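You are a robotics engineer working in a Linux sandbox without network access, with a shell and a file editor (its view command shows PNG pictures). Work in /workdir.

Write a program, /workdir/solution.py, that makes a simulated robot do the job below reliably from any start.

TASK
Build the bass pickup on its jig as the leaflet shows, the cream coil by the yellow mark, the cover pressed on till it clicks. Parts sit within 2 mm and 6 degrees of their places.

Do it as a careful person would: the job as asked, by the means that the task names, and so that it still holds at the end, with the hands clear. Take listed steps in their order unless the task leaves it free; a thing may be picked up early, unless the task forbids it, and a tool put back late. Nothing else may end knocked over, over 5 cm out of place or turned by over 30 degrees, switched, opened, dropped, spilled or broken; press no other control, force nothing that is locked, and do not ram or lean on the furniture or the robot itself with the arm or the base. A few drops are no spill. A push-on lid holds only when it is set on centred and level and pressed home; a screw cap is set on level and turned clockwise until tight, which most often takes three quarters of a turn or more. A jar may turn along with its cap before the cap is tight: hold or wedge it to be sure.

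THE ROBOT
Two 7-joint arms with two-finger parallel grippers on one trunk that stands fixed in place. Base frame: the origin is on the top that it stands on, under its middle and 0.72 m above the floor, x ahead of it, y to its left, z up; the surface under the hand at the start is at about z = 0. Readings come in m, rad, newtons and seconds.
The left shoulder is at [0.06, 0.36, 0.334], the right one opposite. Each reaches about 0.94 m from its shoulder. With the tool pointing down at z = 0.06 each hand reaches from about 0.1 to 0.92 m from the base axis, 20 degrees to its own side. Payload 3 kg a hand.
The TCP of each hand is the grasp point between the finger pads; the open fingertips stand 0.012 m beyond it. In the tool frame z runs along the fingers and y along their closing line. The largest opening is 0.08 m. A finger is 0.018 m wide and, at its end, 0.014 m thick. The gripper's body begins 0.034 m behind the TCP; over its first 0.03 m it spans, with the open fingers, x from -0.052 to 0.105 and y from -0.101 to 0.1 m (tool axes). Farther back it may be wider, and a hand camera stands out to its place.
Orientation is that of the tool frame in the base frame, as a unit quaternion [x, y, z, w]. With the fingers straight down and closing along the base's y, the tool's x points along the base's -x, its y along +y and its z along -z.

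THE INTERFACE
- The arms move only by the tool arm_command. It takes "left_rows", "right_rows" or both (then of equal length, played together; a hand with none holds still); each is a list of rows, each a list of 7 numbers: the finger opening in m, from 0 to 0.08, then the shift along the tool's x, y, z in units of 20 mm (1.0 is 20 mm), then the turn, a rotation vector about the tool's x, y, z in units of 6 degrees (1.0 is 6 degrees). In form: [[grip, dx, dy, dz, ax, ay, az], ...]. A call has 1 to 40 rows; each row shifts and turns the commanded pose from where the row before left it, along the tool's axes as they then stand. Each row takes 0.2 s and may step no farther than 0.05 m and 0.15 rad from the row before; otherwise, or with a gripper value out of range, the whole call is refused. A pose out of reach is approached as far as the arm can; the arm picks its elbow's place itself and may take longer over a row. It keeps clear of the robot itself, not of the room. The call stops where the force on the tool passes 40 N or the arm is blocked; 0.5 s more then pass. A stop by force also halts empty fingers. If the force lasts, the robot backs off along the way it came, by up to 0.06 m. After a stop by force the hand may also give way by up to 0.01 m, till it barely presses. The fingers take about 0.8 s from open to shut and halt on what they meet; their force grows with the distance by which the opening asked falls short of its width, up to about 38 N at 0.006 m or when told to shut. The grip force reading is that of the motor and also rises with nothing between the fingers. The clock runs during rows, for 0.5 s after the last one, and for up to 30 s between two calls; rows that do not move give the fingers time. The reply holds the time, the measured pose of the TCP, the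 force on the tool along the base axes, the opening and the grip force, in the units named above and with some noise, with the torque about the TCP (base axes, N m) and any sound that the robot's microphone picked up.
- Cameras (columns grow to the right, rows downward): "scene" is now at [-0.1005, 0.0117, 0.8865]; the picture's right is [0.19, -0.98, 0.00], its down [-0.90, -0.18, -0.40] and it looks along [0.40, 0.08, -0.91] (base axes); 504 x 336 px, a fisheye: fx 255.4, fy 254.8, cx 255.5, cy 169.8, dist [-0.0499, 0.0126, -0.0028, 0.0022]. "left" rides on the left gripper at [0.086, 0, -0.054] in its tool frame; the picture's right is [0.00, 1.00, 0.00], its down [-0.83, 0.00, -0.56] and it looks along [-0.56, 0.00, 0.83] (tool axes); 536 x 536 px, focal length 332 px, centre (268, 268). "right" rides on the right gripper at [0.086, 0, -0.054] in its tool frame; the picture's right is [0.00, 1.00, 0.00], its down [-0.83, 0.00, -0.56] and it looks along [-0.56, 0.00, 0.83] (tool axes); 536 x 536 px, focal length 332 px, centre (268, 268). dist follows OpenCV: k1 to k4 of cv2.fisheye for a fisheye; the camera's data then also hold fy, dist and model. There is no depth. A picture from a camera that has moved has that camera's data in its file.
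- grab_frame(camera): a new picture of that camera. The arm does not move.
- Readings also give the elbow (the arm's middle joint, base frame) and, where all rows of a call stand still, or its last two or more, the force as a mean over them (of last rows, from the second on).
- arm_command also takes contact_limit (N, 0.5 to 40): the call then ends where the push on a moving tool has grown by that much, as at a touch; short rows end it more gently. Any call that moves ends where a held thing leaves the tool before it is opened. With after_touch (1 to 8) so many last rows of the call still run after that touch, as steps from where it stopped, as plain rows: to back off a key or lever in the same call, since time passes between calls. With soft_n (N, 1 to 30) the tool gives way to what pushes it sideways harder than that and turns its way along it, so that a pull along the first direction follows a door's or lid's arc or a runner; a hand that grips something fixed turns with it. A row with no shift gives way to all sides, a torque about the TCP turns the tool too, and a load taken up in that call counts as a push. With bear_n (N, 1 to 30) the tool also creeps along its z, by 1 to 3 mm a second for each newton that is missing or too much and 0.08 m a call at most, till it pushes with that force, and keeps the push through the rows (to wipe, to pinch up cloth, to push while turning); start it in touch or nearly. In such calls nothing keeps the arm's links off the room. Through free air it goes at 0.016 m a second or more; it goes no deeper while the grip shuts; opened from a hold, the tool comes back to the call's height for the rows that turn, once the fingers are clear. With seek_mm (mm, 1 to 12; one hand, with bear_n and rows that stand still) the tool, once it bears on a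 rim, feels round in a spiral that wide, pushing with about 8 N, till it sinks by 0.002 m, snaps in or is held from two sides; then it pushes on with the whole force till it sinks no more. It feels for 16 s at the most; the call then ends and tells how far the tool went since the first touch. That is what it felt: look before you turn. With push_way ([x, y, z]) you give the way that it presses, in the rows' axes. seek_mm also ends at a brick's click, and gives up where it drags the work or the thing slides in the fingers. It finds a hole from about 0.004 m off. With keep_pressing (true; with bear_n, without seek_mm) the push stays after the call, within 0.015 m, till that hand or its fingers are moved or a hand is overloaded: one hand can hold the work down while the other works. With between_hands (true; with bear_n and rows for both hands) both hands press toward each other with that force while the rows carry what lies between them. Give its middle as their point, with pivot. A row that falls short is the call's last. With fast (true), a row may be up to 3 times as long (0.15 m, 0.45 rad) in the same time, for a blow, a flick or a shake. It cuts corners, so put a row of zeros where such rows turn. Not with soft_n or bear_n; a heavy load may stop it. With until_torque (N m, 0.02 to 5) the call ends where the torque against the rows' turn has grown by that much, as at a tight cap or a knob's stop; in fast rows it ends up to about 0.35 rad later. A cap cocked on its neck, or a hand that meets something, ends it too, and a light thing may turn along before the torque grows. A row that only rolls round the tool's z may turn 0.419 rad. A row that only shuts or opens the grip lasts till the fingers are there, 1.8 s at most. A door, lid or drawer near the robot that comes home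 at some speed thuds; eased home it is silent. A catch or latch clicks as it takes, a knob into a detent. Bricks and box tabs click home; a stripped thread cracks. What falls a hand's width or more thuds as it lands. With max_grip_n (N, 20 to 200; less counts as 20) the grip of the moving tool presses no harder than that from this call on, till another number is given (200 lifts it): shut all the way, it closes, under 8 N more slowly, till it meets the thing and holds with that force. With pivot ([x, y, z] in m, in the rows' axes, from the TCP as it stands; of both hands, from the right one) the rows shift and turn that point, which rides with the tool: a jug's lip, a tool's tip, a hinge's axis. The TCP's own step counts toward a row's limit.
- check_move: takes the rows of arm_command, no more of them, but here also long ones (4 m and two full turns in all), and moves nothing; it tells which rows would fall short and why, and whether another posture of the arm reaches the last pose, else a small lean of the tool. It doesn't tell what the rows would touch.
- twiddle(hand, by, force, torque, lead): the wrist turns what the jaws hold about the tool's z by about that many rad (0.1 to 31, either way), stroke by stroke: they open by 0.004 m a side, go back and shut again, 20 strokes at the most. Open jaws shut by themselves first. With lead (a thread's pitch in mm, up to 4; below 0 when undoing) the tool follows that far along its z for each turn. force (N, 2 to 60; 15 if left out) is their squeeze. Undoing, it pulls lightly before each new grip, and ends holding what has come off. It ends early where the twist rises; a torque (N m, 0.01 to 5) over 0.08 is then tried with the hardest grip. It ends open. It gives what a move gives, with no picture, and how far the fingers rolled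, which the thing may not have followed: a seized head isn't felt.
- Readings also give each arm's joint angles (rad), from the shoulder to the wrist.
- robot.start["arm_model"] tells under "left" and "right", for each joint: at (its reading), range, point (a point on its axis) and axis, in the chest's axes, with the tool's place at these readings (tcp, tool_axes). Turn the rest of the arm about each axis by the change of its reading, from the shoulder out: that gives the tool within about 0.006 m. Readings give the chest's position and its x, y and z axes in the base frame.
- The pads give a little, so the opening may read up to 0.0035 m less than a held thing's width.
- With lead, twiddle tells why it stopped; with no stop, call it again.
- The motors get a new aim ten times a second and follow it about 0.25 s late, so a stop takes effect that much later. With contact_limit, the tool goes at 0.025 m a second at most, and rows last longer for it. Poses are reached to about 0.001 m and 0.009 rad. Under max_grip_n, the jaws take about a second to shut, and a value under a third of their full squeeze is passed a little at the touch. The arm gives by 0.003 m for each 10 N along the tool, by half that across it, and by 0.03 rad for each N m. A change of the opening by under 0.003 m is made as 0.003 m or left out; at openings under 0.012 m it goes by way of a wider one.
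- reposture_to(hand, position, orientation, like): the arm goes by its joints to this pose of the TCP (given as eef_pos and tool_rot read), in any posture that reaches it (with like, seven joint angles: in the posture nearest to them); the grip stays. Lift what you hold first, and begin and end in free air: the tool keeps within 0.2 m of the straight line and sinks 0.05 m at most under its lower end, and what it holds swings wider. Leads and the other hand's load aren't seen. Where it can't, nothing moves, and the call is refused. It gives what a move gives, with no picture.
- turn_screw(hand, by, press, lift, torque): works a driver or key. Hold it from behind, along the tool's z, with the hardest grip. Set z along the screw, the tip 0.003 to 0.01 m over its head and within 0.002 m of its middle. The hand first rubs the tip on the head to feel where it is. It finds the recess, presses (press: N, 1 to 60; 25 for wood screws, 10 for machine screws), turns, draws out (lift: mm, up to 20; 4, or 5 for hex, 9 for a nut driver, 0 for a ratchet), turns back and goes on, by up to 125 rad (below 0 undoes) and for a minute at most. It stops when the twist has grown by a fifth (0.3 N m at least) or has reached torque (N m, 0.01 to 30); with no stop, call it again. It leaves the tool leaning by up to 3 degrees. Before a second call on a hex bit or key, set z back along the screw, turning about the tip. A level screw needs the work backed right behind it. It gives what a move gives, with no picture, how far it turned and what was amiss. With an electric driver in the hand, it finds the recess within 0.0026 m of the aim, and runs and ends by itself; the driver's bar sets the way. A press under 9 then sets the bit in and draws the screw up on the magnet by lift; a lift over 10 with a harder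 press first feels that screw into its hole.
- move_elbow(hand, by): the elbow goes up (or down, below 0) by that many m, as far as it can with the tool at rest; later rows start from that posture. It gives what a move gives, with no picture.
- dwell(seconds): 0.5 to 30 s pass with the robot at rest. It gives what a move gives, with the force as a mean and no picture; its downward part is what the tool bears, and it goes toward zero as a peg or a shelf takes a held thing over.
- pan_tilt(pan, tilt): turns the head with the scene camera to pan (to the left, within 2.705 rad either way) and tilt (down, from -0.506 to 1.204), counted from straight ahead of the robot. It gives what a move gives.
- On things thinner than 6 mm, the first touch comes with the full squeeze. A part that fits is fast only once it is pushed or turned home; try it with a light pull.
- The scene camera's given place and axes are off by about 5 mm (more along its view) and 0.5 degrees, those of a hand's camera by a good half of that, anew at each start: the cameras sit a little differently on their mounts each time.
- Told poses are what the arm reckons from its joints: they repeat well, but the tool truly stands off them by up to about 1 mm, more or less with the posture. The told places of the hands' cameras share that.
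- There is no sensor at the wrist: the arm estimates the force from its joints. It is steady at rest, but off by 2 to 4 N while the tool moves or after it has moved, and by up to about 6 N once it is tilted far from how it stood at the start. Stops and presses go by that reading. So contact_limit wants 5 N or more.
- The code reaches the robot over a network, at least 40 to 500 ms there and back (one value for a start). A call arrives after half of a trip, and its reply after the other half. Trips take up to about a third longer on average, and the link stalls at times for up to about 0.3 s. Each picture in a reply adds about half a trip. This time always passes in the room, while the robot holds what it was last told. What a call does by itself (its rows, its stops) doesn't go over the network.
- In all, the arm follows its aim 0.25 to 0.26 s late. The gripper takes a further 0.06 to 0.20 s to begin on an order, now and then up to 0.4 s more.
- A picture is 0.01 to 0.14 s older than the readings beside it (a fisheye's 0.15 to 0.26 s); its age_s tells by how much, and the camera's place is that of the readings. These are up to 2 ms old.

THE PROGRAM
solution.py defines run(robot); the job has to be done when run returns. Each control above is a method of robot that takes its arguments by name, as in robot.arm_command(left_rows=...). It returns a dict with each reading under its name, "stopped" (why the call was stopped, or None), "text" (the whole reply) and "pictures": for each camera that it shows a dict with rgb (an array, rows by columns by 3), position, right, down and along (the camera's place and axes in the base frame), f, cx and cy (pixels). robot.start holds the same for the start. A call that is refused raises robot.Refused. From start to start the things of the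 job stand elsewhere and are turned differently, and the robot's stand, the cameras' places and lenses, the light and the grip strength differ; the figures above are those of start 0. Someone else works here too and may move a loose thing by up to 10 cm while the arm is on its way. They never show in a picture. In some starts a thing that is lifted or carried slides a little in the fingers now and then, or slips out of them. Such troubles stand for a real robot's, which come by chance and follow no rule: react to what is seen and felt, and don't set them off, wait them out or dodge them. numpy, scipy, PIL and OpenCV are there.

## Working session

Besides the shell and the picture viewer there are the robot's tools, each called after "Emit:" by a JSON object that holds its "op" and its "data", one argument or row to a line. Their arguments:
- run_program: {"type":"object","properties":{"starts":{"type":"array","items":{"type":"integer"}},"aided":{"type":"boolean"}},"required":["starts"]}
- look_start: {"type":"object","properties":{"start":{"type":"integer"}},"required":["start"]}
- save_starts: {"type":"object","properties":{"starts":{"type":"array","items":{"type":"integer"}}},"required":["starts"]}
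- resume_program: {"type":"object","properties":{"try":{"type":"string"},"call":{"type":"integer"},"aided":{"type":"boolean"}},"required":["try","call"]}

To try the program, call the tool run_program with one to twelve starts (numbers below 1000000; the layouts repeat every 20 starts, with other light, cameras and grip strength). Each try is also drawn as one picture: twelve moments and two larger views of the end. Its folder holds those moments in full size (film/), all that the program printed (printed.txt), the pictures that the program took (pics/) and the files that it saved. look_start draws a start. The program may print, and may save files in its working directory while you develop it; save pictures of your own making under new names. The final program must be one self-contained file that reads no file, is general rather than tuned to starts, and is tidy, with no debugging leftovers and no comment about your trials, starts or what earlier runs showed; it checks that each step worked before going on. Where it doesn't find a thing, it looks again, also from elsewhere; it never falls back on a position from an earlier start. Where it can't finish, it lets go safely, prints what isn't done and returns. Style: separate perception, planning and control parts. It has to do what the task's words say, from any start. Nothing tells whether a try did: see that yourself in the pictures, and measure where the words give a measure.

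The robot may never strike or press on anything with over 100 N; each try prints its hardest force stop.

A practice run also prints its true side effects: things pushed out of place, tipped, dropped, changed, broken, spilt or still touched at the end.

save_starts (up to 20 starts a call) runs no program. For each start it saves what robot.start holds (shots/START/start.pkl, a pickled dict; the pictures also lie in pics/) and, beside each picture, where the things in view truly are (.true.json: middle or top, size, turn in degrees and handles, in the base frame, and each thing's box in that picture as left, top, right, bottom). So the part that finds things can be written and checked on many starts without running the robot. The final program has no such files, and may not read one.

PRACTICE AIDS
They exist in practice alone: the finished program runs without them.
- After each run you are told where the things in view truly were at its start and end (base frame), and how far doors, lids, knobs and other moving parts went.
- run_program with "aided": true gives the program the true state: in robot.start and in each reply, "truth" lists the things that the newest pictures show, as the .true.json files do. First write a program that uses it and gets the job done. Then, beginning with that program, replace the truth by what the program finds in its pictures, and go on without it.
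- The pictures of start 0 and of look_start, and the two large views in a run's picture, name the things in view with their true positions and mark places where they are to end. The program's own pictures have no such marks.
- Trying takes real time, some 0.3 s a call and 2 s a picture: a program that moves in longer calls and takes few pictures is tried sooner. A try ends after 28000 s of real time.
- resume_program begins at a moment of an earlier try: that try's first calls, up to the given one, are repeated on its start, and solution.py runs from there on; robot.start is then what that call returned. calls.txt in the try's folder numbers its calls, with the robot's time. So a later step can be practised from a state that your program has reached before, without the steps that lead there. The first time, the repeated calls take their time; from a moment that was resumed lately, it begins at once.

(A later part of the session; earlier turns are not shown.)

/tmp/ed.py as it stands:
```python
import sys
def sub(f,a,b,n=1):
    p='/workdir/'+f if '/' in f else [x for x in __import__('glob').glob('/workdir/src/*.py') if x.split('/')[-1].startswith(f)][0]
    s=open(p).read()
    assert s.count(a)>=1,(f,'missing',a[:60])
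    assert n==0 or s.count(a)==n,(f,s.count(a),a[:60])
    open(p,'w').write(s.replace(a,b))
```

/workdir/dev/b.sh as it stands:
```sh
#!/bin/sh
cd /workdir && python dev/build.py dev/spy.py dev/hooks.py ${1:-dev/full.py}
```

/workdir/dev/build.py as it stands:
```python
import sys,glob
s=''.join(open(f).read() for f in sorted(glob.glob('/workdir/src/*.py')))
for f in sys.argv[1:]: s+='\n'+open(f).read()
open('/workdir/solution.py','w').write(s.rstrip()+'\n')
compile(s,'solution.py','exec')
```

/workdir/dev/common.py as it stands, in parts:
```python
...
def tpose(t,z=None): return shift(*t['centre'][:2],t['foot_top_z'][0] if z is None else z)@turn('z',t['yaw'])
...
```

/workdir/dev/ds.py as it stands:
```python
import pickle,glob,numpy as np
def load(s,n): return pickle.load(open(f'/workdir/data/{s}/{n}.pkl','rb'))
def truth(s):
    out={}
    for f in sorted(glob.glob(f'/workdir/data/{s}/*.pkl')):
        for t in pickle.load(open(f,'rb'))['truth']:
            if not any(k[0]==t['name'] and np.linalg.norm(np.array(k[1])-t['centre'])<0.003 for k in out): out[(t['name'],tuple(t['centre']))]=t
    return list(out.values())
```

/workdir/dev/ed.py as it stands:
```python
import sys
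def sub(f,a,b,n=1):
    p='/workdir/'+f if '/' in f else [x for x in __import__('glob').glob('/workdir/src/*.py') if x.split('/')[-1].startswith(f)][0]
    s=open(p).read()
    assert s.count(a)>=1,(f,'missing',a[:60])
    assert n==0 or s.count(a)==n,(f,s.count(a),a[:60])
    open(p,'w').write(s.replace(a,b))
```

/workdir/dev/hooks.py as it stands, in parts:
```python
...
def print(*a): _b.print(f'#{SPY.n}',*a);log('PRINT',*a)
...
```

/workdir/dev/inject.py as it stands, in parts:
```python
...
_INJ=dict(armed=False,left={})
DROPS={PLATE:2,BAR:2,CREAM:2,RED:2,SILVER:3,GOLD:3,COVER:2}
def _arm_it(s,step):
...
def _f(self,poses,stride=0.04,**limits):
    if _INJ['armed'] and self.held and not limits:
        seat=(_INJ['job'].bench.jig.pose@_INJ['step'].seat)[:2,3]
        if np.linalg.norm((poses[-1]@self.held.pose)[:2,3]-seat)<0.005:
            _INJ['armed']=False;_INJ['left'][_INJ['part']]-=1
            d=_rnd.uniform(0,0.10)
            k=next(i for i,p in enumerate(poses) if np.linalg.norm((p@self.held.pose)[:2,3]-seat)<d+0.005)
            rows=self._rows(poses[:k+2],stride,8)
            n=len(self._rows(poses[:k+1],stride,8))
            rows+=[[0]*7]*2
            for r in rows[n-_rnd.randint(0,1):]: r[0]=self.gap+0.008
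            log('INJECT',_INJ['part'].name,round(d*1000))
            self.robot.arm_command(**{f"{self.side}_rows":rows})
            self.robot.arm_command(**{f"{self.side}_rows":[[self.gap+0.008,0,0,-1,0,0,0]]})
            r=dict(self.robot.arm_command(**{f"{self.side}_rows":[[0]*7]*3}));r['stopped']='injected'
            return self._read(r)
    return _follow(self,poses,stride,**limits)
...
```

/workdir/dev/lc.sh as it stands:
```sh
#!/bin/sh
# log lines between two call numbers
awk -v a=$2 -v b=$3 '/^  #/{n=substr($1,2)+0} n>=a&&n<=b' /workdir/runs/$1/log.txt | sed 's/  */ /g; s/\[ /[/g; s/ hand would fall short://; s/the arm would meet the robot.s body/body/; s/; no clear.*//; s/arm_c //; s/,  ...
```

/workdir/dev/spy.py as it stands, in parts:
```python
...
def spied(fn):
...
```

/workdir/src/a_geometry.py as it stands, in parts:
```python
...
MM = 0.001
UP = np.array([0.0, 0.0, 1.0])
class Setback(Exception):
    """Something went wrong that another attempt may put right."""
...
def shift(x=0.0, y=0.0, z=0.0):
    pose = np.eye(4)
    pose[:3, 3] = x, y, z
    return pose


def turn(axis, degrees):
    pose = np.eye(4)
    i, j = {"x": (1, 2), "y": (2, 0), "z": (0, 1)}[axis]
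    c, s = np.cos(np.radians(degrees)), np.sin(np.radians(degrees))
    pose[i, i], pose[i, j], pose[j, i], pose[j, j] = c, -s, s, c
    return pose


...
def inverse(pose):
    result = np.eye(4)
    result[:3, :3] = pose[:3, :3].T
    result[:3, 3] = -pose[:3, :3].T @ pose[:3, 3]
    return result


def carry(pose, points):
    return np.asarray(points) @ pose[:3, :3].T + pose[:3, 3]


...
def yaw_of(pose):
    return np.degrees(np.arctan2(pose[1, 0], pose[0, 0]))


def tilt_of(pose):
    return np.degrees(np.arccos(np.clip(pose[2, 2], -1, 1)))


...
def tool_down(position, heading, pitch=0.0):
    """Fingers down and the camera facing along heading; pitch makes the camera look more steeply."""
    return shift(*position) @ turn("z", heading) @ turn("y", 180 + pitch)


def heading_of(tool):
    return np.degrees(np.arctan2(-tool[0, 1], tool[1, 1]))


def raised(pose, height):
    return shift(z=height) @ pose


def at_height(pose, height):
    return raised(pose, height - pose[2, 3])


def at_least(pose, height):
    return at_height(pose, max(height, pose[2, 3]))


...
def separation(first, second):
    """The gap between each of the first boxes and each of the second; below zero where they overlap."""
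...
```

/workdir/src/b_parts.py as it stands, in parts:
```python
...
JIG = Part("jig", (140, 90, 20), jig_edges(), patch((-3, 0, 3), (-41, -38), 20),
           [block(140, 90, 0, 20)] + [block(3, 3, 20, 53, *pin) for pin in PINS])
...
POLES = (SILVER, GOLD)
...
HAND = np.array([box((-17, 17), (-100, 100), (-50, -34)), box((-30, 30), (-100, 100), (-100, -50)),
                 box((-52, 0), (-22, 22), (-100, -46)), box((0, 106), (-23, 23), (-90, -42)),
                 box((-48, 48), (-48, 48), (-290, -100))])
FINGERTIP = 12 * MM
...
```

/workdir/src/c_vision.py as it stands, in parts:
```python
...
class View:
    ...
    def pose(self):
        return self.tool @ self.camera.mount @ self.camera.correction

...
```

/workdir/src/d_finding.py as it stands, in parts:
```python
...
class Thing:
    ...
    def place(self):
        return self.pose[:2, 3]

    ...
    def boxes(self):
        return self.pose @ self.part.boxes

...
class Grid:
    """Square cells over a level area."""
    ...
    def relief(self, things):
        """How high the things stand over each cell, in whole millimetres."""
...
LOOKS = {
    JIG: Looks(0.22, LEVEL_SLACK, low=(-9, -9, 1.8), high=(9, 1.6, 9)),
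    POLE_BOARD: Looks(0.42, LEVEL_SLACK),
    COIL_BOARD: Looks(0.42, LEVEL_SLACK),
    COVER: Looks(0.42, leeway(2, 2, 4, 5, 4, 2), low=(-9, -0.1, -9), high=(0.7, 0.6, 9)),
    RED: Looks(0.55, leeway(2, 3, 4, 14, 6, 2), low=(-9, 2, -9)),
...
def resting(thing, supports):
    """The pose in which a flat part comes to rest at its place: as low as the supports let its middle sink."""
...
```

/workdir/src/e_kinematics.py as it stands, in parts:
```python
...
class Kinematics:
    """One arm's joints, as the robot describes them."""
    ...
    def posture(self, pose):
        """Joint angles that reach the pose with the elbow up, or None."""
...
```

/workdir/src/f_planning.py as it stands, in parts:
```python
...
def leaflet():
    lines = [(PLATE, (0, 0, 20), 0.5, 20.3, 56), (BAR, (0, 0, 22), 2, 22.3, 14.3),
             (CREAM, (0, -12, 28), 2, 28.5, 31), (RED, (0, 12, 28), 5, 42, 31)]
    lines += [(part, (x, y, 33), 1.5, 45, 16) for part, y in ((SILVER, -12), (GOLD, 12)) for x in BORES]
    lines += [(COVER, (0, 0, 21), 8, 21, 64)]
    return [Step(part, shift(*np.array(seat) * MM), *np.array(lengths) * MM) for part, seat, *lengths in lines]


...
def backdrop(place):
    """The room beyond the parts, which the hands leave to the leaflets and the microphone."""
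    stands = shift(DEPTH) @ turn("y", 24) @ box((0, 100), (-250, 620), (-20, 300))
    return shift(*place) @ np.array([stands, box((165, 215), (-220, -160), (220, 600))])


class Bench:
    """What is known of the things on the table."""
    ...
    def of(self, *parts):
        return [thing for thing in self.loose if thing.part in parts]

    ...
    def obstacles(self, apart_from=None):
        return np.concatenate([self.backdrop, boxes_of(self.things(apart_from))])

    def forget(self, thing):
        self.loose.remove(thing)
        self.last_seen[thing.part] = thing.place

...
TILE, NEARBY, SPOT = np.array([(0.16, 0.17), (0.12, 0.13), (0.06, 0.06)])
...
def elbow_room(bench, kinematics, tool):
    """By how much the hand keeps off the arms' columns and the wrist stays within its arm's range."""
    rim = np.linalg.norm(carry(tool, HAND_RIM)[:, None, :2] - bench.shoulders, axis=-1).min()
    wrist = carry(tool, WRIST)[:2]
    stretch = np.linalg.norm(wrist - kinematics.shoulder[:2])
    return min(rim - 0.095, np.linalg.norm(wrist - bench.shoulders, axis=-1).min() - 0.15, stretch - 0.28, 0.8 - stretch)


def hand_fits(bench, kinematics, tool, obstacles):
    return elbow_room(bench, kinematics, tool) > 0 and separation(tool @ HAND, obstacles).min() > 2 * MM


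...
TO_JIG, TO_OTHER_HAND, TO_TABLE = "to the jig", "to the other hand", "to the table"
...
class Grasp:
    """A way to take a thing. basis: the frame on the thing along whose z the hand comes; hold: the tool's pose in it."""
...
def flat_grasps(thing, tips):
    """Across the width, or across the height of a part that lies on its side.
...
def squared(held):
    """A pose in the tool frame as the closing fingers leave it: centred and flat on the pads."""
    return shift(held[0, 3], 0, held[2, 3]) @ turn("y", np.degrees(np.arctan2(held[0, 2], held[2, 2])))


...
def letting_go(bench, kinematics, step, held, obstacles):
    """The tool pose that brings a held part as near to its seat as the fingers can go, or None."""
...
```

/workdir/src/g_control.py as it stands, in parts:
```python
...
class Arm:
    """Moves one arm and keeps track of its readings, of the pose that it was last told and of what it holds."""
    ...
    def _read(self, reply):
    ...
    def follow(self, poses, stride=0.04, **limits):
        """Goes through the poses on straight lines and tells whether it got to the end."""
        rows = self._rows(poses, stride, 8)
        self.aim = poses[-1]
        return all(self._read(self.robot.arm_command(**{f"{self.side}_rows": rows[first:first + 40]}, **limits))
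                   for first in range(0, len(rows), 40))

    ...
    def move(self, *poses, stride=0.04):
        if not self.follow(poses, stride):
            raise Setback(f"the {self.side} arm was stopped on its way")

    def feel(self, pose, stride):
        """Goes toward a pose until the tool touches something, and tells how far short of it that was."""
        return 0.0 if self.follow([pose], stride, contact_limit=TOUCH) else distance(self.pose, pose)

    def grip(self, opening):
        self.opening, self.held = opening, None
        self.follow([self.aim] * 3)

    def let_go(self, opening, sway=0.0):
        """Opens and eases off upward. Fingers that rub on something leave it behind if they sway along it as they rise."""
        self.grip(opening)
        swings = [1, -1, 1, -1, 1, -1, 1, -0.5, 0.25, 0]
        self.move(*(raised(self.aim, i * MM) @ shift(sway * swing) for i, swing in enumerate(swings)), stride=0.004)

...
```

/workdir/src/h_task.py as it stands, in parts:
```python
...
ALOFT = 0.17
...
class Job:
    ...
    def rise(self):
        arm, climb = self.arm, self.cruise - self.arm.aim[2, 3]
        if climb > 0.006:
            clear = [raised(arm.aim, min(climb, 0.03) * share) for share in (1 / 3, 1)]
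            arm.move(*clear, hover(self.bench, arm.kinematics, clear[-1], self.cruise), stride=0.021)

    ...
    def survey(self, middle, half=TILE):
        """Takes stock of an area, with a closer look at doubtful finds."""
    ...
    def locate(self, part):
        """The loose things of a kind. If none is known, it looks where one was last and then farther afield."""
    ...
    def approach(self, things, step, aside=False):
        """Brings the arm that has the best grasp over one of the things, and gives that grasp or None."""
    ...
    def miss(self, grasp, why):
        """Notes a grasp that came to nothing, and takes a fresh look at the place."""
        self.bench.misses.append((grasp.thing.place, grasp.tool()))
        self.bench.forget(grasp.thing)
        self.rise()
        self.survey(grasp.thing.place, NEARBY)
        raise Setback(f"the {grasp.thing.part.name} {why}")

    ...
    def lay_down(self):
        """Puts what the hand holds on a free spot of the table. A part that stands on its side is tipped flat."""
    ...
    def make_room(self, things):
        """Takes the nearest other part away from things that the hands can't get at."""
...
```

```bash
cd /workdir && cat > dev/probe_drag.py <<'E'
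def run(robot):
    st=robot.start
    a=Arm.__new__(Arm);a.robot=robot;a.side='right';a.opening=0.08;a.held=None;a.parked=False;a.pose=None
    a._read(robot.dwell(seconds=0.5));a.aim=a.pose
    def show(tag):
        r=robot.grab_frame(camera='right')
        print(tag,(a.pose[:3,3]*1000).round(1),a.force,[(t['centre'],t['yaw'],t['tilt']) for t in r['truth'] if 'cream' in t['name']])
        return [t for t in r['truth'] if 'cream' in t['name']]
    a.opening=0.0
    a.move(tool_down([0.38,0.22,0.16],heading_of(a.aim),0))
    h=heading_of(a.aim)%360
    for hh in np.linspace(h,0,5)[1:]: a.move(tool_down([0.38,0.22,0.16],hh,0))
    a.move(tool_down([0.44,0.204,0.10],0,-16))
    for i in range(3):
        t=show('before')[0]
        c=np.array(t['centre']);top=t['foot_top_z'][1]
        tool=tool_down([0,0,0],0,-16)
        tool=shift(*np.r_[c[:2],top]-carry(tool,[0.009,0,0.012]))@tool
        a.move(tool@shift(z=-0.04),tool@shift(z=-0.012))
        a.feel(raised(tool,-2*MM),stride=MM);a.aim=a.pose
        show('touch')
        down=(inverse(a.aim)[:3,:3]@-UP).tolist()
        end=shift(-0.03)@a.aim
        if i==2: end=shift(*end[:3,3])@turn('z',30)@shift(*-end[:3,3])@end
        a.follow([a.aim,a.aim,end],stride=0.002,bear_n=5,push_way=down)
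        print(a.text[-200:])
        a.aim=a.pose
        show('dragged')
        a.move(raised(a.aim,0.04),stride=0.01)
    show('end')
run=spied(run)
E
dev/b.sh dev/probe_drag.py
```

```text
(no output)
```

Emit:
{"op": "resume_program", "data": {
  "try": "024_start18",
  "call": 185,
  "aided": true
}}

```text
start 18: the program ran to its end; ended at 357 s after 29 calls; force stops 0; side effects: none; picture: runs/025_start18/film.png
truly, at the start (base frame, m): pickup base plate middle [0.26, 0.254, 0.02], turned -87.0 degrees; ferrite bar middle [0.266, 0.139, 0.019], turned -87.0 degrees; cream coil middle [0.395, 0.261, 0.013], turned 60.0 degrees; silver pole piece middle [0.287, -0.136, 0.011], turned -60.0 degrees; silver pole piece middle [0.331, -0.276, 0.019], turned -154.0 degrees; red coil middle [0.354, 0.168, 0.015], turned 11.0 degrees; gold pole piece middle [0.363, -0.216, 0.011], turned -12.0 degrees; gold pole piece middle [0.364, -0.285, 0.011], turned -18.0 degrees; gold pole piece middle [0.293, -0.239, 0.019], turned -90.0 degrees; gold pole piece middle [0.316, -0.227, 0.019], turned -26.0 degrees; pickup cover middle [0.27, -0.347, 0.019], turned 0.0 degrees; boom microphone middle [0.48, -0.22, 0.287], turned 90.0 degrees; pedal leaflet middle [0.604, -0.07, 0.133], turned -90.0 degrees; pickup jig middle [0.29, -0.03, 0.027], turned -90.0 degrees; pole board middle [0.27, -0.265, 0.008], turned -90.0 degrees; coil board middle [0.303, 0.201, 0.008], turned -87.0 degrees
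truly, at the end (base frame, m): pickup base plate middle [0.291, -0.03, 0.024], turned -90.0 degrees; ferrite bar middle [0.291, -0.03, 0.025], turned -90.0 degrees; cream coil middle [0.435, 0.207, 0.007], turned 106.0 degrees; silver pole piece middle [0.287, -0.136, 0.011], turned -60.0 degrees; silver pole piece middle [0.331, -0.276, 0.019], turned -154.0 degrees; red coil middle [0.354, 0.168, 0.015], turned 11.0 degrees; gold pole piece middle [0.363, -0.216, 0.011], turned -12.0 degrees; gold pole piece middle [0.364, -0.285, 0.011], turned -18.0 degrees; gold pole piece middle [0.293, -0.239, 0.019], turned -90.0 degrees; gold pole piece middle [0.316, -0.227, 0.019], turned -26.0 degrees; pickup cover middle [0.27, -0.347, 0.019], turned 0.0 degrees; coil board middle [0.303, 0.201, 0.008], turned -87.0 degrees; pickup leaflet middle [0.604, 0.355, 0.133], turned -90.0 degrees; pickup jig middle [0.29, -0.03, 0.027], turned -90.0 degrees; pedal leaflet middle [0.604, -0.07, 0.133], turned -90.0 degrees
#8 before [440.5 204.1  99.9] [0.2 0.4 2. ] [([0.499, 0.204, 0.012], 90.0, 90)]
#11 touch [505.4 203.7  37.4] [-0.2  0.9  3.8] [([0.5, 0.205, 0.012], 90.0, 90)]
#12 
right joints allow a turn about the tool's z of: [1.396, -5.236]
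chest position: [-0.0001, -0.0, 0.334]
chest axes: [[1.0, 0.0, 0.0], [0.0, 1.0, 0.0], [0.0, 0.0, 1.0]]
head pan, tilt: [-0.119, 1.201]
#13 dragged [475.1 203.5  35.5] [-0.4  0.6  1.1] [([0.483, 0.206, 0.007], 90.0, 0)]
#15 before [474.7 203.5  75.1] [0.4 0.8 1.8] [([0.483, 0.206, 0.007], 90.0, 0)]
#18 touch [488.9 206.5  27.1] [0.  0.  1.9] [([0.484, 0.206, 0.007], 90.0, 0)]
#19 
right joints allow a turn about the tool's z of: [1.396, -5.411]
chest position: [-0.0001, -0.0, 0.334]
chest axes: [[1.0, 0.0, 0.0], [0.0, 1.0, 0.0], [0.0, 0.0, 1.0]]
head pan, tilt: [-0.119, 1.201]
#20 dragged [459.  206.2  27.1] [1.7 0.4 5.4] [([0.459, 0.208, 0.006], 90.0, 0)]
#22 before [458.7 205.6  66.6] [0.5 0.5 1.7] [([0.459, 0.207, 0.007], 90.0, 0)]
#25 touch [464.3 207.3  27.3] [-0.3  0.2  1.4] [([0.459, 0.208, 0.007], 90.0, 0)]
#26 joints allow a turn about the tool's z of: [2.094, -4.887]
chest position: [-0.0001, -0.0, 0.334]
chest axes: [[1.0, 0.0, 0.0001], [0.0, 1.0, 0.0], [-0.0001, 0.0, 1.0]]
head pan, tilt: [-0.119, 1.201]
#27 dragged [434.  206.6  27.4] [1.5 0.6 4.7] [([0.435, 0.207, 0.007], 106.0, 0)]
#29 end [434.  206.6  66.2] [-0.2 -0.6  1.3] [([0.435, 0.207, 0.007], 106.0, 0)]
```

```bash
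cd /workdir/dev && python - <<'E'
from ed import sub
sub('f','DEPTH = 0.21','DEPTH = 0.215')
sub('f','''TO_JIG, TO_OTHER_HAND, TO_TABLE = "to the jig", "to the other hand", "to the table"''',
'''TO_JIG, TO_OTHER_HAND, TO_TABLE, ALONG_TABLE = "to the jig", "to the other hand", "to the table", "along the table"''')
sub('f','''def standing_grasps(thing, tips):''','''def drags(thing):
    """With the shut fingertips on the middle of a flat part's top, to draw it to where the hand has more room."""
    body = thing.boxes[0]
    basis = inverse(thing.pose) @ shift(*body[:3, 3] + UP * np.abs(body[2, 1:3]).sum())
    for heading, pitch in itertools.product(range(0, 360, 15), (-20, 0, 20)):
        hold = tool_down(np.zeros(3), heading, pitch) @ shift(9 * MM * np.sign(pitch), 0, -FINGERTIP)
        yield Grasp(thing, basis, hold, pitch, 0.0, ALONG_TABLE, 10 + abs(pitch) / 10)


def standing_grasps(thing, tips):''')
sub('f','''    ways += [(90, along, lengthwise, lengthwise, TO_TABLE, 9 + abs(along) / 5) for along in (-6, 0, 6)]
''','''    ways += [(90, along, lengthwise, lengthwise, TO_TABLE, 9 + abs(along) / 5) for along in (-6, 0, 6)]
    ways += [(skew, along, lengthwise + MM, lengthwise + 2 * MM, TO_TABLE, 12 + abs(along) / 3) for skew in (72, 108) for along in (-3, 0, 3)]
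''')
sub('f','''def grasps(bench, kinematics, things, step, aside=False):''','''def drawn_out(bench, kinematics, grasp, obstacles):
    """The tool pose at the end of a drag that gains the hand most room over the thing, or None."""
    thing = grasp.thing

    def motion(way, length, twist, share=1.0):
        return shift(*thing.place + share * length * turn("z", way)[:2, 0]) @ turn("z", share * twist) @ shift(*-thing.place)

    def worth(drag):
        tools = [motion(*drag) @ tool_down([*thing.place, 0.02], yaw_of(thing.pose) + way) for way in (0, 180)]
        room = max(min(elbow_room(bench, kinematics, tool), separation(tool @ HAND, bench.backdrop).min()) for tool in tools)
        return min(room, 0.03) - 0.1 * drag[1] - 0.1 * MM * abs(drag[2])

    for drag in sorted(itertools.product(range(0, 360, 30), (0.025, 0.05, 0.075), (-35, 0, 35)), key=worth, reverse=True):
        if worth(drag) < worth((0, 0, 0)) + 0.01:
            return None
        if all(separation(raised(moved, 3 * MM) @ thing.boxes, obstacles).min() > 0 and hand_fits(bench, kinematics, moved @ grasp.tool(), obstacles)
               for moved in (motion(*drag, share) for share in (1, 0.7, 0.4))):
            return motion(*drag) @ grasp.tool()
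    return None


def leads_on(bench, kinematics, grasp, step, obstacles):
    """Whether there is room for what is to follow a grasp."""
    if grasp.onward == TO_JIG:
        return letting_go(bench, kinematics, step, squared(inverse(grasp.tool()) @ grasp.thing.pose), obstacles) is not None
    return grasp.onward != ALONG_TABLE or drawn_out(bench, kinematics, grasp, obstacles) is not None


def grasps(bench, kinematics, things, step, aside=False):''')
sub('f','''                else flat_grasps(thing, step.tips))''','''                else [*flat_grasps(thing, step.tips), *drags(thing)])''')
sub('f','''        opening = grasp.width + grasp.slant + 2.4 * margin + 2 * MM
''','''        opening = grasp.width + grasp.slant + 2 * MM + (2.4 * margin if grasp.width else 0.0)
''')
sub('f','''            grasp.opening, grasp.cost, grasp.onward = opening, cost, TO_TABLE if aside else grasp.onward
            held = squared(inverse(tool) @ grasp.thing.pose)
            if kinematics.posture(tool) is not None and (
                    grasp.onward != TO_JIG or letting_go(bench, kinematics, step, held, near) is not None):
                yield grasp''','''            grasp.opening, grasp.cost, grasp.onward = opening, cost, TO_TABLE if aside and grasp.width else grasp.onward
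            if kinematics.posture(tool) is not None and leads_on(bench, kinematics, grasp, step, near):
                yield grasp''')
sub('h','''    def miss(self, grasp, why):
        """Notes a grasp that came to nothing, and takes a fresh look at the place."""
        self.bench.misses.append((grasp.thing.place, grasp.tool()))
        self.bench.forget(grasp.thing)
        self.rise()
        self.survey(grasp.thing.place, NEARBY)
        raise Setback(f"the {grasp.thing.part.name} {why}")

    def take(self, grasp):
        """Closes in on a thing with two looks at it, grips it and lifts it."""
''','''    def miss(self, thing, tool, why):
        """Notes a try for a thing that came to nothing, and takes a fresh look at the place."""
        self.bench.misses.append((thing.place, tool))
        self.bench.forget(thing)
        self.rise()
        self.survey(thing.place, NEARBY)
        raise Setback(f"the {thing.part.name} {why}")

    def close_in(self, grasp):
        """Goes down to a thing, with two looks at it on the way."""
''')
sub('h','''self.miss(grasp, "is not where it was")''','''self.miss(thing, grasp.tool(), "is not where it was")''')
sub('h','''                self.miss(grasp, "has something in the fingers' way")
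        arm.grip(0.0)
''','''                self.miss(thing, grasp.tool(), "has something in the fingers' way")

    def drag(self, grasp):
        """Draws a thing into the open with the fingertips on its top, and gives it as it should lie then."""
        arm, thing = self.arm, grasp.thing
        end = drawn_out(self.bench, arm.kinematics, grasp, self.bench.obstacles(thing))
        if end is None:
            self.miss(thing, grasp.tool(), "has no room to slide")
        arm.follow([arm.aim] * 4 + [end], stride=0.002, bear_n=5.0, push_way=(-arm.aim[2, :3]).tolist())
        arm.aim = arm.pose
        self.bench.forget(thing)
        self.rise()
        return Thing(thing.part, end @ inverse(grasp.tool()) @ thing.pose)

    def take(self, grasp):
        """Grips the thing that is between the fingers and lifts it."""
        arm, thing = self.arm, grasp.thing
        arm.grip(0.0)
''')
sub('h','''self.miss(grasp, "did not come between the fingers")''','''self.miss(thing, grasp.tool(), "did not come between the fingers")''')
sub('h','''        """Takes the nearest other part away from things that the hands can't get at."""''','''        """Approaches the nearest other part, to take it away from things that the hands can't get at."""''')
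sub('h','''        raise Setback(f"the hands can't get at the {things[0].part.name}")''','''        return None''')
sub('h','''        for _ in range(4):
            things = self.locate(step.part)
            grasp = self.approach(things, step) or self.approach(things, step, aside=True) or self.make_room(things)
            self.take(grasp)
''','''        for _ in range(5):
            things = self.locate(step.part)
            grasp = self.approach(things, step) or self.approach(things, step, aside=True) or self.make_room(things)
            if not grasp:
                self.miss(things[0], self.arm.aim, "lies where the hands can't get at it")
            self.close_in(grasp)
            if grasp.onward == ALONG_TABLE:
                self.survey((self.drag(grasp).place + grasp.thing.place) / 2, SPOT)
                continue
            self.take(grasp)
''')
sub('h','''        if self.arm.held:
            self.lay_down()
        self.arm.move(at_least(self.arm.aim, ALOFT), stride=0.02)''','''        arm = self.arm
        if arm.held:
            with contextlib.suppress(Setback):
                self.lay_down()
        if arm.held:
            arm.feel(at_height(arm.aim, FINGERTIP), stride=0.003)
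            arm.let_go(arm.gap + 0.01)
        arm.move(at_least(arm.aim, ALOFT), stride=0.02)''')
E
./b.sh; cat t22.py common.py
```

```text
from t18 import *
import common
import sys
for s in map(int,sys.argv[1:]) if sys.argv[1:] else range(20):
    st=pickle.load(open(f'/workdir/shots/{s}/start.pkl','rb'));K={k:Kinematics(st,k) for k in('left','right')}
    J=np.array(thing(s,'jig')['centre'][:2]);cr,cl=greycam(s,'right'),greycam(s,'left')
    B=Bench([k.shoulder for k in K.values()]);B.jig=Thing(JIG,tpose(thing(s,'jig'),0));B.backdrop=backdrop(J)
    f=f'/tmp/bench{s}.pkl';P={p.name:p for p in(*LOOKS,*POLES)}
    try: B.loose=[Thing(P[n],p,c) for n,p,c in pickle.load(open(f,'rb'))]
    except FileNotFoundError:
        B.take_stock([view(s,n,cl) for n in('p0','p1','p3','p4','p5')],J-[0,.24],TILE);B.take_stock([view(s,n,cr) for n in('c0','c1','c2')],J+[0,.24],TILE)
        pickle.dump([(t.part.name,t.pose,t.score) for t in B.loose],open(f,'wb'))
    out=[len(B.loose)];cur='right';t0=time.time()
    for step in leaflet():
        for aside in(False,True):
            G={k:next(grasps(B,K[k],B.of(step.part),step,aside),None) for k in K};G={k:g for k,g in G.items() if g}
            if G: break
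        if not G: out.append('NONE'+str((B.of(step.part)[0].place*1000).round()));B.forget(B.of(step.part)[0]);B.done.append(step);continue
        cur=min(G,key=lambda k:G[k].cost+2*(k!=cur));g=G[cur]
        out.append(f"{cur[0]}{g.cost:.0f}"+({TO_JIG:'',TO_TABLE:'T',TO_OTHER_HAND:'H'}[g.onward])+(f"(p{g.pitch},a{np.linalg.norm(g.hold[:2,3])*1000:.0f},o{(g.opening-g.width)*1000:.0f})" if g.cost>2.5 else ''))
        B.forget(g.thing);B.done.append(step)
    print(s,*out,round(time.time()-t0),flush=True)
import pickle,sys,glob,time
sys.path.insert(0,'/workdir/dev')
from ds import *
from PIL import Image
for _f in sorted(glob.glob('/workdir/src/*.py')): exec(compile(open(_f).read(),_f,'exec'))
np.set_printoptions(suppress=True,linewidth=200,precision=2)
def cam(s,side):
    st=pickle.load(open(f'/workdir/shots/{s}/start.pkl','rb'))
    T=shift(*st[side+'_eef_pos']);T[:3,:3]=Rotation.from_quat(st[side+'_tool_rot']).as_matrix()
    return Camera(st['pictures'][side],T)
def ccam(s,side):
    c=cam(s,side);c.correction=pickle.load(open('/workdir/data/cal.pkl','rb'))[s,side][0];return c
def view(s,n,c):
    d=load(s,n);return View(list(d['pictures'].values())[0],c,d['tool'][:3,3],d['gap'])
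def thing(s,name): return [t for t in truth(s) if name in t['name']][0]
def tpose(t,z=None): return shift(*t['centre'][:2],t['foot_top_z'][0] if z is None else z)@turn('z',t['yaw'])
def gam(rgb,g=0.55): return np.ascontiguousarray((255*(np.clip(rgb,0,255)/255.)**g).astype(np.uint8))
def draw(v,items,size=400,pad=14,g=0.55,full=False):
    px=[outline(v,e,p) for e,p in items]
    allp=np.concatenate([p[1] for p in px]) if px else np.zeros((1,2))
    c=(allp.min(0)+allp.max(0))/2;h=min((allp.max(0)-allp.min(0)).max()/2+pad,400)
    if full: c=np.array([267.5,267.5]);h=268
    k=size/(2*h);M=np.array([[k,0,size/2-k*c[0]],[0,k,size/2-k*c[1]]])
    im=cv2.warpAffine(gam(v.rgb,g),M,(size,size),flags=cv2.INTER_CUBIC)
    for i,(_,p,n,sn) in enumerate(px):
        for q in (p[sn>0.3]-c)*k+size/2: cv2.circle(im,(int(q[0]*8),int(q[1]*8)),7,[(0,255,255),(255,0,255),(0,255,0),(255,255,0)][i%4],-1,cv2.LINE_AA,3)
    return im
def sheet(ims,cols,f='/tmp/m.png'):
    ims=list(ims);h=max(i.shape[0] for i in ims);w=max(i.shape[1] for i in ims)
    W=np.zeros((h*((len(ims)+cols-1)//cols),w*cols,3),np.uint8)
    for k,i in enumerate(ims): W[h*(k//cols):h*(k//cols)+i.shape[0],w*(k%cols):w*(k%cols)+i.shape[1]]=i
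    Image.fromarray(W).save(f)
def label(im,t): cv2.putText(im,str(t),(3,14),0,0.45,(255,255,0),1,cv2.LINE_AA);return im
def fmt(T): s=step_of(T);return np.r_[s[:3]*1000,np.degrees(s[3:])].round(2)
def rload(run,n):
    d=pickle.load(open(glob.glob(f'/workdir/runs/{run}')[0]+f'/v{n:04d}.pkl','rb'));d['picture']['rgb']=cv2.imdecode(d['picture']['rgb'],-1);return d
def rview(run,n,camera=None):
    d=rload(run,n);c=Camera.__new__(Camera);c.mount,c.correction=d['camera'][:2];c.grey=d['camera'][2] if len(d['camera'])>2 else np.zeros(3,np.float32)
    v=View(d['picture'],camera or c,np.array(d['pos']),d['gap']);v.truth=d['truth'];v.side=d['side'];return v
def rnums(run): return sorted(int(f[-8:-4]) for f in glob.glob(f'/workdir/runs/{run}/v*.pkl'))
```

```bash
cd /workdir/dev && sed -i "s/TO_OTHER_HAND:'H'}/TO_OTHER_HAND:'H',ALONG_TABLE:'D'}/" t22.py && python t22.py 16 17 19 && cat > t35.py <<'E'
from common import *
import sys,collections
rng=np.random.default_rng(int(sys.argv[1]));N=int(sys.argv[2]);kinds=sys.argv[3]
P={p.name:p for p in(*LOOKS,*POLES)};C=collections.Counter()
for it in range(N):
    s=rng.integers(20)
    st=pickle.load(open(f'/workdir/shots/{s}/start.pkl','rb'));K={k:Kinematics(st,k) for k in('left','right')}
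    J=np.array(thing(s,'jig')['centre'][:2])
    B=Bench([k.shoulder for k in K.values()]);B.jig=Thing(JIG,tpose(thing(s,'jig'),0));B.backdrop=backdrop(J)
    B.loose=[Thing(P[n],p,c) for n,p,c in pickle.load(open(f'/tmp/bench{s}.pkl','rb'))]
    steps=leaflet();k=rng.choice([0,1,2,3,12] if kinds=='flat' else range(4,12))
    for step in steps[:k]: B.forget(B.of(step.part)[0]);B.done.append(step)
    step=steps[k];t=B.of(step.part)[0];B.forget(t)
    if step.part in POLES:
        while B.of(step.part): B.forget(B.of(step.part)[0]);B.done.append(step);k+=1;step=steps[k]
    while True:
        p=t.place+(J-t.place)*max(rng.uniform(-1,1),0)+rng.normal(0,0.07,2)
        wall=False
        yaw=rng.uniform(0,360)
        if t.part in POLES:
            g=Grid(p,0.02,MM);h=g.relief(B.things())[20,20]*MM
            if h>0.045: continue
            n=Thing(t.part,shift(*p,h+4.75*MM)@turn('z',yaw)@turn('y',90))
            if separation(raised(n.pose,MM)@n.part.boxes,B.obstacles()).min()<0: continue
        else:
            n=Thing(t.part,shift(*p)@turn('z',yaw));n.pose=resting(n,B.things())
            if tilt_of(n.pose)>25 or separation(n.boxes,B.backdrop).min()<0: continue
        if np.linalg.norm(p-B.shoulders,axis=1).min()>0.11 and p[0]>0: break
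        
    B.loose.append(n);t0=time.time()
    for aside in(False,True):
        G={a:next(grasps(B,K[a],[n],step,aside),None) for a in K};G={a:g for a,g in G.items() if g}
        if G: break
    r=min(G.values(),key=lambda g:g.cost).onward if G else 'NONE'
    C[r]+=1
    if r in('NONE',ALONG_TABLE):
        near=sorted((round(separation(o.boxes,n.boxes).min()*1000),o.part.name[:6]) for o in B.things(n))[:2]
        print(s,r,n.part.name,'abs',(n.pose[:3,3]*1000).round(),'rel',((n.place-J)*1000).round(),'yaw',round(yaw%180),'tilt',round(tilt_of(n.pose)),near,round(time.time()-t0),flush=True)
print(C)
E
(timeout 500 python t35.py 1 150 flat > /tmp/f1.txt &  timeout 500 python t35.py 2 150 pole > /tmp/f2.txt; wait); cat /tmp/f1.txt /tmp/f2.txt
```

```text
16 15 r9(p-24,a39,o14) r0 r0 r1 l0 l0 l0 l26T(p-12,a2,o16) l0 l0 l0 l1 l1 2
17 15 r0 r0 r1 r0 r1 l0 l0 l3H(p0,a10,o14) l0 l0 l0 l9H(p4,a9,o6) l10D(p0,a0,o2) 2
19 15 r4(p0,a18,o14) r0 r0 r5T(p0,a0,o14) l0 l0 l0 l0 l0 l0 l0 l0 l5(p16,a20,o14) 2
7 along the table base plate abs [186. 241.  -0.] rel [-104.  171.] yaw 94 tilt 0 [(7, 'coil b'), (48, 'ferrit')] 1
7 NONE base plate abs [190. 440.   5.] rel [-100.  370.] yaw 136 tilt 6 [(0, 'coil b'), (99, 'cream ')] 0
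1 along the table cover abs [ 296. -405.    4.] rel [   6. -375.] yaw 179 tilt 9 [(-1, 'pole b'), (277, 'jig')] 0
9 along the table red coil abs [442. 342.  -0.] rel [152. 272.] yaw 82 tilt 0 [(28, 'coil b'), (171, 'jig')] 2
11 along the table ferrite bar abs [417. 108.  -0.] rel [177.  88.] yaw 73 tilt 0 [(41, 'red co'), (46, 'coil b')] 1
11 along the table base plate abs [204. 392.   5.] rel [-36. 372.] yaw 90 tilt 5 [(0, 'coil b'), (64, 'cream ')] 0
2 along the table base plate abs [203. 310.   4.] rel [-87. 240.] yaw 96 tilt 8 [(0, 'coil b'), (36, 'ferrit')] 0
7 NONE base plate abs [216. 423.   7.] rel [-74. 353.] yaw 74 tilt 12 [(0, 'coil b'), (79, 'ferrit')] 1
8 along the table ferrite bar abs [228. 350.   8.] rel [-62. 280.] yaw 54 tilt 0 [(0, 'coil b'), (94, 'cream ')] 0
1 along the table cream coil abs [453. -29.  -0.] rel [163.   1.] yaw 107 tilt 0 [(94, 'jig'), (98, 'coil b')] 5
17 along the table cover abs [ 199. -343.    5.] rel [ -91. -363.] yaw 88 tilt 7 [(0, 'pole b'), (246, 'jig')] 0
10 along the table base plate abs [219. 279.   9.] rel [-71. 259.] yaw 53 tilt 12 [(0, 'coil b'), (46, 'ferrit')] 0
1 NONE cover abs [ 220. -428.    4.] rel [ -70. -398.] yaw 87 tilt 5 [(0, 'pole b'), (281, 'jig')] 0
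Counter({'to the jig': 113, 'to the table': 24, 'along the table': 10, 'NONE': 3})
16 NONE silver pole piece abs [ 208. -254.   13.] rel [ -32. -274.] yaw 36 tilt 90 [(0, 'pole b'), (6, 'cover')] 3
Counter({'to the other hand': 123, 'to the table': 26, 'NONE': 1})
```

```bash
cd /workdir/dev && python - <<'E'
from ed import sub
sub('f','itertools.product(range(0, 360, 15), (-20, 0, 20))','itertools.product(range(0, 360, 15), (-20, 0, 20, 35))')
E
timeout 500 python t35.py 1 150 flat | grep -E 'NONE|Counter'; cd ..; python dev/resume.py 024_start18 2 4
```

```text
7 NONE base plate abs [190. 440.   5.] rel [-100.  370.] yaw 136 tilt 6 [(0, 'coil b'), (99, 'cream ')] 0
Counter({'to the jig': 113, 'to the table': 24, 'along the table': 12, 'NONE': 1})
call 157
```

Emit:
{"op": "resume_program", "data": {
  "try": "024_start18",
  "call": 157,
  "aided": true
}}

```text
start 18: the program ran to its end; ended at 499 s after 132 calls; force stops 0; side effects: none; picture: runs/026_start18/film.png
truly, at the start (base frame, m): pickup base plate middle [0.26, 0.254, 0.02], turned -87.0 degrees; ferrite bar middle [0.266, 0.139, 0.019], turned -87.0 degrees; cream coil middle [0.395, 0.261, 0.013], turned 60.0 degrees; silver pole piece middle [0.287, -0.136, 0.011], turned -60.0 degrees; silver pole piece middle [0.331, -0.276, 0.019], turned -154.0 degrees; red coil middle [0.354, 0.168, 0.015], turned 11.0 degrees; gold pole piece middle [0.363, -0.216, 0.011], turned -12.0 degrees; gold pole piece middle [0.364, -0.285, 0.011], turned -18.0 degrees; gold pole piece middle [0.293, -0.239, 0.019], turned -90.0 degrees; gold pole piece middle [0.316, -0.227, 0.019], turned -26.0 degrees; pickup cover middle [0.27, -0.347, 0.019], turned 0.0 degrees; boom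 microphone middle [0.48, -0.22, 0.287], turned 90.0 degrees; pedal leaflet middle [0.604, -0.07, 0.133], turned -90.0 degrees; pickup jig middle [0.29, -0.03, 0.027], turned -90.0 degrees; pole board middle [0.27, -0.265, 0.008], turned -90.0 degrees; coil board middle [0.303, 0.201, 0.008], turned -87.0 degrees
truly, at the end (base frame, m): pickup base plate middle [0.291, -0.03, 0.024], turned -90.0 degrees; cream coil middle [0.277, -0.03, 0.035], turned 90.0 degrees; silver pole piece middle [0.287, -0.136, 0.011], turned -60.0 degrees; silver pole piece middle [0.331, -0.276, 0.019], turned -154.0 degrees; red coil middle [0.302, -0.03, 0.035], turned 90.0 degrees; gold pole piece middle [0.363, -0.216, 0.011], turned -12.0 degrees; gold pole piece middle [0.364, -0.285, 0.011], turned -18.0 degrees; gold pole piece middle [0.293, -0.239, 0.019], turned -90.0 degrees; gold pole piece middle [0.316, -0.227, 0.019], turned -26.0 degrees; pickup cover middle [0.27, -0.347, 0.019], turned 0.0 degrees; pickup jig middle [0.29, -0.03, 0.027], turned -90.0 degrees; coil board middle [0.303, 0.201, 0.008], turned -87.0 degrees; boom microphone middle [0.48, -0.22, 0.287], turned 90.0 degrees; pole board middle [0.27, -0.265, 0.008], turned -90.0 degrees; pedal leaflet middle [0.604, -0.07, 0.133], turned -90.0 degrees
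#13 Setback: the cream coil slipped out of the fingers.
#13 The cream coil is not on its seat.
```

```bash
cd /workdir; cat dev/lg.sh; dev/lg.sh 026_start18 | cut -c1-200 | head -50; python dev/resume.py 024_start17 12 13
```

```text
#!/bin/sh
# key lines of a run's log
grep -v "^  #" /workdir/runs/$1/log.txt | sed 's/  */ /g; s/\[ /[/g; s/np.float64//g; s/array//g; s/ pole piece//g' | cut -c1-${2:-230}
===== cream coil [0. -12. 28.]
SECOND True 0.79 [0.05 -0.24 -0.82 0.23 -1.02 0.23] err [-0.1 -0.1 -1.2] yaw 0.5 tilt 10.5/11
SECOND True 0.7 [0.03 -0.17 0.02 -0.62 -0.06 -0.05] err [-0. -0.1 -1.2] yaw 0.5 tilt 9.9/11
GRASP right cream coil [393.9 260.9 5.4] s0.66 err [-0. -0.1 -1.2] yaw 0.5 tilt 9.9/11 to the jig cost 0.3 open 37.5 pitch 0 hold [0. 0. 14.] head 60
PRINT Setback: the cream coil slipped out of the fingers.
PRINT The cream coil is not on its seat.
SURVEY (([0.3932, 0.2584]), ([0.12, 0.13]))
STOCK pole b[270, -265, 0]t0s0.70 coil b[304, 201, 0]t0s0.59 cover[270, -346, 8]t0s0.58 red co[354, 168, 8]t0s0.74 cream [485, 206, 0]t0s0.66 silver[287, -136, 11]t0s1.26 silver[209, -293, 19]t0s0.99 
STOCK pole b[270, -265, 0]t0s0.70 coil b[303, 200, 0]t0s0.63 cover[270, -346, 8]t0s0.58 red co[354, 168, 8]t0s0.74 cream [485, 205, 0]t0s0.71 silver[287, -136, 11]t0s1.26 silver[209, -293, 19]t0s0.99 
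SECOND True 0.67 [-0.11 0.05 -0.36 0. -0. 0.16] err [0. -0.6 -0.9] yaw 0.6 tilt 0.0/0
SECOND True 0.62 [0.01 -0.16 -0.19 -0. -0. -0.05] err [0.2 -0.6 -1.1] yaw 0.5 tilt 0.0/0
SURVEY (([0.4527, 0.2241]), ([0.06, 0.06]))
STOCK pole b[270, -265, 0]t0s0.70 coil b[303, 200, 0]t0s0.63 cover[270, -346, 8]t0s0.58 red co[354, 167, 8]t0s0.74 cream [423, 242, 0]t0s0.73 silver[287, -136, 11]t0s1.26 silver[209, -293, 19]t0s0.99 
SECOND True 0.7 [-0.74 0.1 -0.09 -0. -0. -0.06] err [-0.1 -1.1 -0.6] yaw -0.2 tilt 0.0/0
SECOND True 0.51 [0.86 0.09 -0.35 0. -0. 0.08] err [0. -0.2 -1. ] yaw -0.1 tilt 0.0/0
GRASP right cream coil [423. 241.8 -0.5] s0.73 err [0. -0.2 -1. ] yaw -0.1 tilt 0.0/0 to the jig cost 3.8 open 32.7 pitch -16 hold [-2. 0. 16.] head 76
INHAND 0.44 0.45 [0.45 -0.05 0.23 0.01 0.08 -0.04] slid [2.77 -0.04 -0.53 0.05 -0.42 -0. ] err [0.5 0.6 -0.6] yaw 0.3 tilt 0.3/0
JIGCHECK True 0.65 [-0.28 -0.04 -0.34] err [0.2 -0. -0.4] yaw 0.3 tilt 0.0/0
JIGCHECK True 0.66 [0.37 -0.15 0.07] err [0.1 -0.2 -0.4] yaw 0.3 tilt 0.0/0
SEAT cream coil ((0.6), ([0.21, -0.6 , -0.77, 0.6 , 0.55, -0.12])) [0.85 0.5 0.7 ] err [1.1 -0.2 -0.4] yaw 0.3 tilt 0.0/0
===== red coil [0. 12. 28.]
SECOND True 0.78 [-0.54 0.41 -0.21 -0. -0. 0.05] err [-0.5 -0.4 -0.8] yaw 0.5 tilt 0.0/0
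SECOND True 0.67 [0.15 0.04 -0.2 0. -0. 0.03] err [-0.3 -0.3 -0.9] yaw 0.6 tilt 0.0/0
GRASP right red coil [353.7 167.7 7.6] s0.74 err [-0.3 -0.3 -0.9] yaw 0.6 tilt 0.0/0 to the jig cost 0.9 open 37.5 pitch 0 hold [0. 0. 17.] head 12
INHAND 0.48 0.48 [0.35 -0.2 -0.14 0.05 -0.65 0.06] slid [0.94 -0.14 -0.5 0.08 -0.78 0.08] err [0.4 0.1 -1.1] yaw 0.4 tilt 0.5/0
JIGCHECK True 0.58 [-0.17 -0.08 0.15] err [0.1 -0.1 -0.4] yaw 0.3 tilt 0.0/0
JIGCHECK True 0.63 [0.16 0.28 -0.05] err [0.2 -0.2 -0.4] yaw 0.3 tilt 0.0/0
SEAT red coil ((0.64), ([0.38, 0.38, -1.69, 3.12, 1.08, 0.63])) [-0.27 3.78 1.71] err [0.2 -0.1 -0.4] yaw 0.3 tilt 0.0/0
cpu 45.726320038 calls 132
call 494
```

Emit:
{"op": "resume_program", "data": {
  "try": "024_start17",
  "call": 494,
  "aided": true
}}

```text
start 17: the program ran to its end; ended at 862 s after 74 calls; force stops 0; side effects: none; picture: runs/027_start17/film.png
truly, at the start (base frame, m): pickup base plate middle [0.252, 0.302, 0.02], turned -75.0 degrees; ferrite bar middle [0.281, 0.19, 0.019], turned -75.0 degrees; cream coil middle [0.352, 0.307, 0.015], turned 12.0 degrees; red coil middle [0.396, 0.242, 0.015], turned 67.0 degrees; pickup cover middle [0.225, -0.304, 0.019], turned 120.0 degrees; boom microphone middle [0.48, -0.17, 0.287], turned 90.0 degrees; pedal leaflet middle [0.604, -0.02, 0.133], turned -90.0 degrees; pickup jig middle [0.29, 0.02, 0.027], turned -90.0 degrees; pole board middle [0.27, -0.215, 0.008], turned -90.0 degrees; coil board middle [0.305, 0.259, 0.008], turned -75.0 degrees; pickup leaflet middle [0.604, 0.405, 0.133], turned -90.0 degrees
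truly, at the end (base frame, m): cream coil middle [0.277, 0.02, 0.035], turned 90.0 degrees; silver pole piece middle [0.278, 0.048, 0.033], turned 135.0 degrees; silver pole piece middle [0.278, -0.009, 0.033], turned 153.0 degrees; silver pole piece middle [0.278, 0.01, 0.033], turned -171.0 degrees; silver pole piece middle [0.278, 0.029, 0.033], turned 135.0 degrees; red coil middle [0.302, 0.019, 0.035], turned 90.0 degrees; gold pole piece middle [0.303, 0.029, 0.033], turned 81.0 degrees; gold pole piece middle [0.302, 0.048, 0.033], turned -154.0 degrees; gold pole piece middle [0.302, 0.01, 0.033], turned -87.0 degrees; gold pole piece middle [0.302, -0.009, 0.033], turned 66.0 degrees; pickup cover middle [0.291, 0.02, 0.032], turned 90.0 degrees; pickup jig middle [0.29, 0.02, 0.027], turned -90.0 degrees; pole board middle [0.27, -0.215, 0.008], turned -90.0 degrees; coil board middle [0.305, 0.259, 0.008], turned -75.0 degrees; boom microphone middle [0.48, -0.17, 0.287], turned 90.0 degrees; pedal leaflet middle [0.604, -0.02, 0.133], turned -90.0 degrees
```

```bash
cd /workdir; dev/lc.sh 027_start17 8 50 200 | cut -c1-200
```

```text
 #8 repos l t=756.8 [289.8 125.1 120.1] F [-0.2 -0.1 0.3] gap 20.1 0.1 q [0.78 -0.16 0.01 2.95 0.0 0.35 -0.07]
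 #10 l t=760.6 [226. -303.9 112.8] F [0.9 1.45 -0.05] gap 2.0 0.0 q [1.06 0.71 0.3 1.65 -0.27 0.82 -0.87]
SECOND True 0.74 [0.1 -0.43 -0.01 -0. -0. -0.1 ] err [0.8 0.2 0.6] yaw 0.3 tilt 0.1/0
 #13 l t=764.4 [225. -304.4 72. ] F [-0.6 0.6 -0.2] gap 2.0 0.1 {'cl': 8.0} q [1.08 0.78 0.29 1.64 -0.29 0.76 -0.86]
SECOND True 0.68 [0.01 -0.01 -0.01 0. 0. -0.01] err [0.8 0.2 0.6] yaw 0.3 tilt 0.1/0
 #16 l t=768.6 [225.9 -303.6 43.8] F [-0.5 -0.1 0.6] gap 2.0 0.1 {'cl': 8.0} q [1.08 0.84 0.27 1.62 -0.31 0.72 -0.85]
 #17 l t=775.1 [275.9 -303.9 43.5] F [-4.5 1.0 5.7] gap 2.0 0.0 {'bear_n': 5.0 'push_way': [2.836088700212085e-06 -1.2474740808204755e-07 0.9999999999959712]} q [1.02 0.88 0.27 1.55 -0.3 0.76 -0.93]
 #18 l t=776.6 [275.7 -303.8 91.8] F [0.4 -0.4 -0.6] gap 2.0 0.0 q [1.01 0.78 0.3 1.58 -0.29 0.82 -0.94]
SURVEY (array([0.2507 -0.3038]) array([0.06 0.06]))
 #20 l t=780.3 [290.7 -303.5 118. ] F [-0.15 0.41 -1.53] gap 79.9 0.1 q [1.16 0.84 0.07 1.32 0.03 1.17 0.41]
 #24 l t=784.3 [290.8 -343.5 122. ] F [0.26 1.81 0.73] gap 79.9 0.2 q [1.21 0.9 0.0 1.23 0.22 1.1 1.11]
 #28 l t=790.6 [290.5 -343.5 121.1] F [0.85 -0.06 -0.85] gap 79.9 0.2 q [1.18 0.94 0.18 1.17 -0.36 1.18 -0.9]
 #32 l t=794.6 [252.1 -223.5 120.8] F [0.68 -0.71 -0.48] gap 79.9 0.1 q [1.15 0.57 0.13 1.79 -0.16 0.98 -0.21]
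STOCK pole b[270 -215 0]t0s0.65 coil b[304 258 0]t0s0.63 cover[260 -306 8]t0s0.62
 #36 l t=808.0 [267.4 -314.3 98. ] F [0.84 0.4 -0.44] gap 68.0 0.0 q [1.22 0.77 0.06 1.55 -0.06 0.83 0.27]
SECOND True 0.63 [-0.28 -0.03 0.3 0. -0. 0.08] err [0.6 0.8 0.8] yaw -0.1 tilt 0.1/0
 #39 l t=811.8 [264.7 -314. 57.8] F [-0.2 0.6 3.2] gap 68.0 0.1 {'cl': 8.0} q [1.23 0.84 0.06 1.53 -0.06 0.77 0.28]
SECOND True 0.52 [-0.11 0.09 0.23 -0. 0. 0. ] err [0.6 0.9 1.1] yaw -0.1 tilt 0.1/0
 #42 l t=816.0 [264.1 -313.5 28.3] F [0.8 -1.0 0.5] gap 68.0 0.0 {'cl': 8.0} q [1.23 0.9 0.06 1.52 -0.07 0.73 0.28]
GRASP left cover [259.6 -306. 8.6] s0.62 err [0.6 0.9 1.1] yaw -0.1 tilt 0.1/0 to the jig cost 1.0 open 68.0 pitch 0 hold [9. 0. 20.] head -59
 #43 l t=817.6 [264.1 -312.6 28.5] F [0.77 -0.23 -0.06] gap 53.0 45.2 q [1.23 0.9 0.06 1.52 -0.07 0.73 0.28]
 #44 l t=819.1 [267.9 -313.1 94.3] F [0.8 -1.2 -1.4] gap 53.0 44.7 q [1.23 0.78 0.04 1.54 -0.04 0.83 0.26]
 #46 l t=822.2 [290.9 13.5 83.5] F [0.2 -0.2 0.2] gap 53.0 44.7 q [0.83 0.17 0.14 2.66 -0.07 0.32 -0.54]
INHAND 0.51 0.51 [-0.92 -0. -0.13 -0.04 -0.31 0.12] slid [-0.92 -0.02 -0.13 -0.07 -0.31 0.07] err [-0. 1.4 -0.4] yaw 0.1 tilt 0.4/0
JIGCHECK True 0.46 [-0.54 -0.1 -0.03] err [0.3 0.9 -0.2] yaw 0.1 tilt 0.0/0
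 #49 l t=824.6 [290.1 12. 83.3] F [-0.6 0.7 -0.5] gap 53.0 44.7 q [0.84 0.17 0.13 2.66 -0.1 0.31 -0.51]
 #50 l t=829.8 [290.8 12.1 41.9] F [-0.5 -0.8 1.8] gap 53.0 44.3 {'cl': 8.0} q [0.91 0.31 0.06 2.64 -0.13 0.2 -0.49] stopped in row 22 (left hand): touch
```

```bash
cd /workdir; sed -i 's/SILVER:3,GOLD:3/SILVER:4,GOLD:4/; s/d=_rnd.uniform(0,0.10)/d=_rnd.uniform(0,0.08)/' dev/inject.py; python dev/resume.py 024_start11 4 12 dev/inject.py
```

```text
call 214
```

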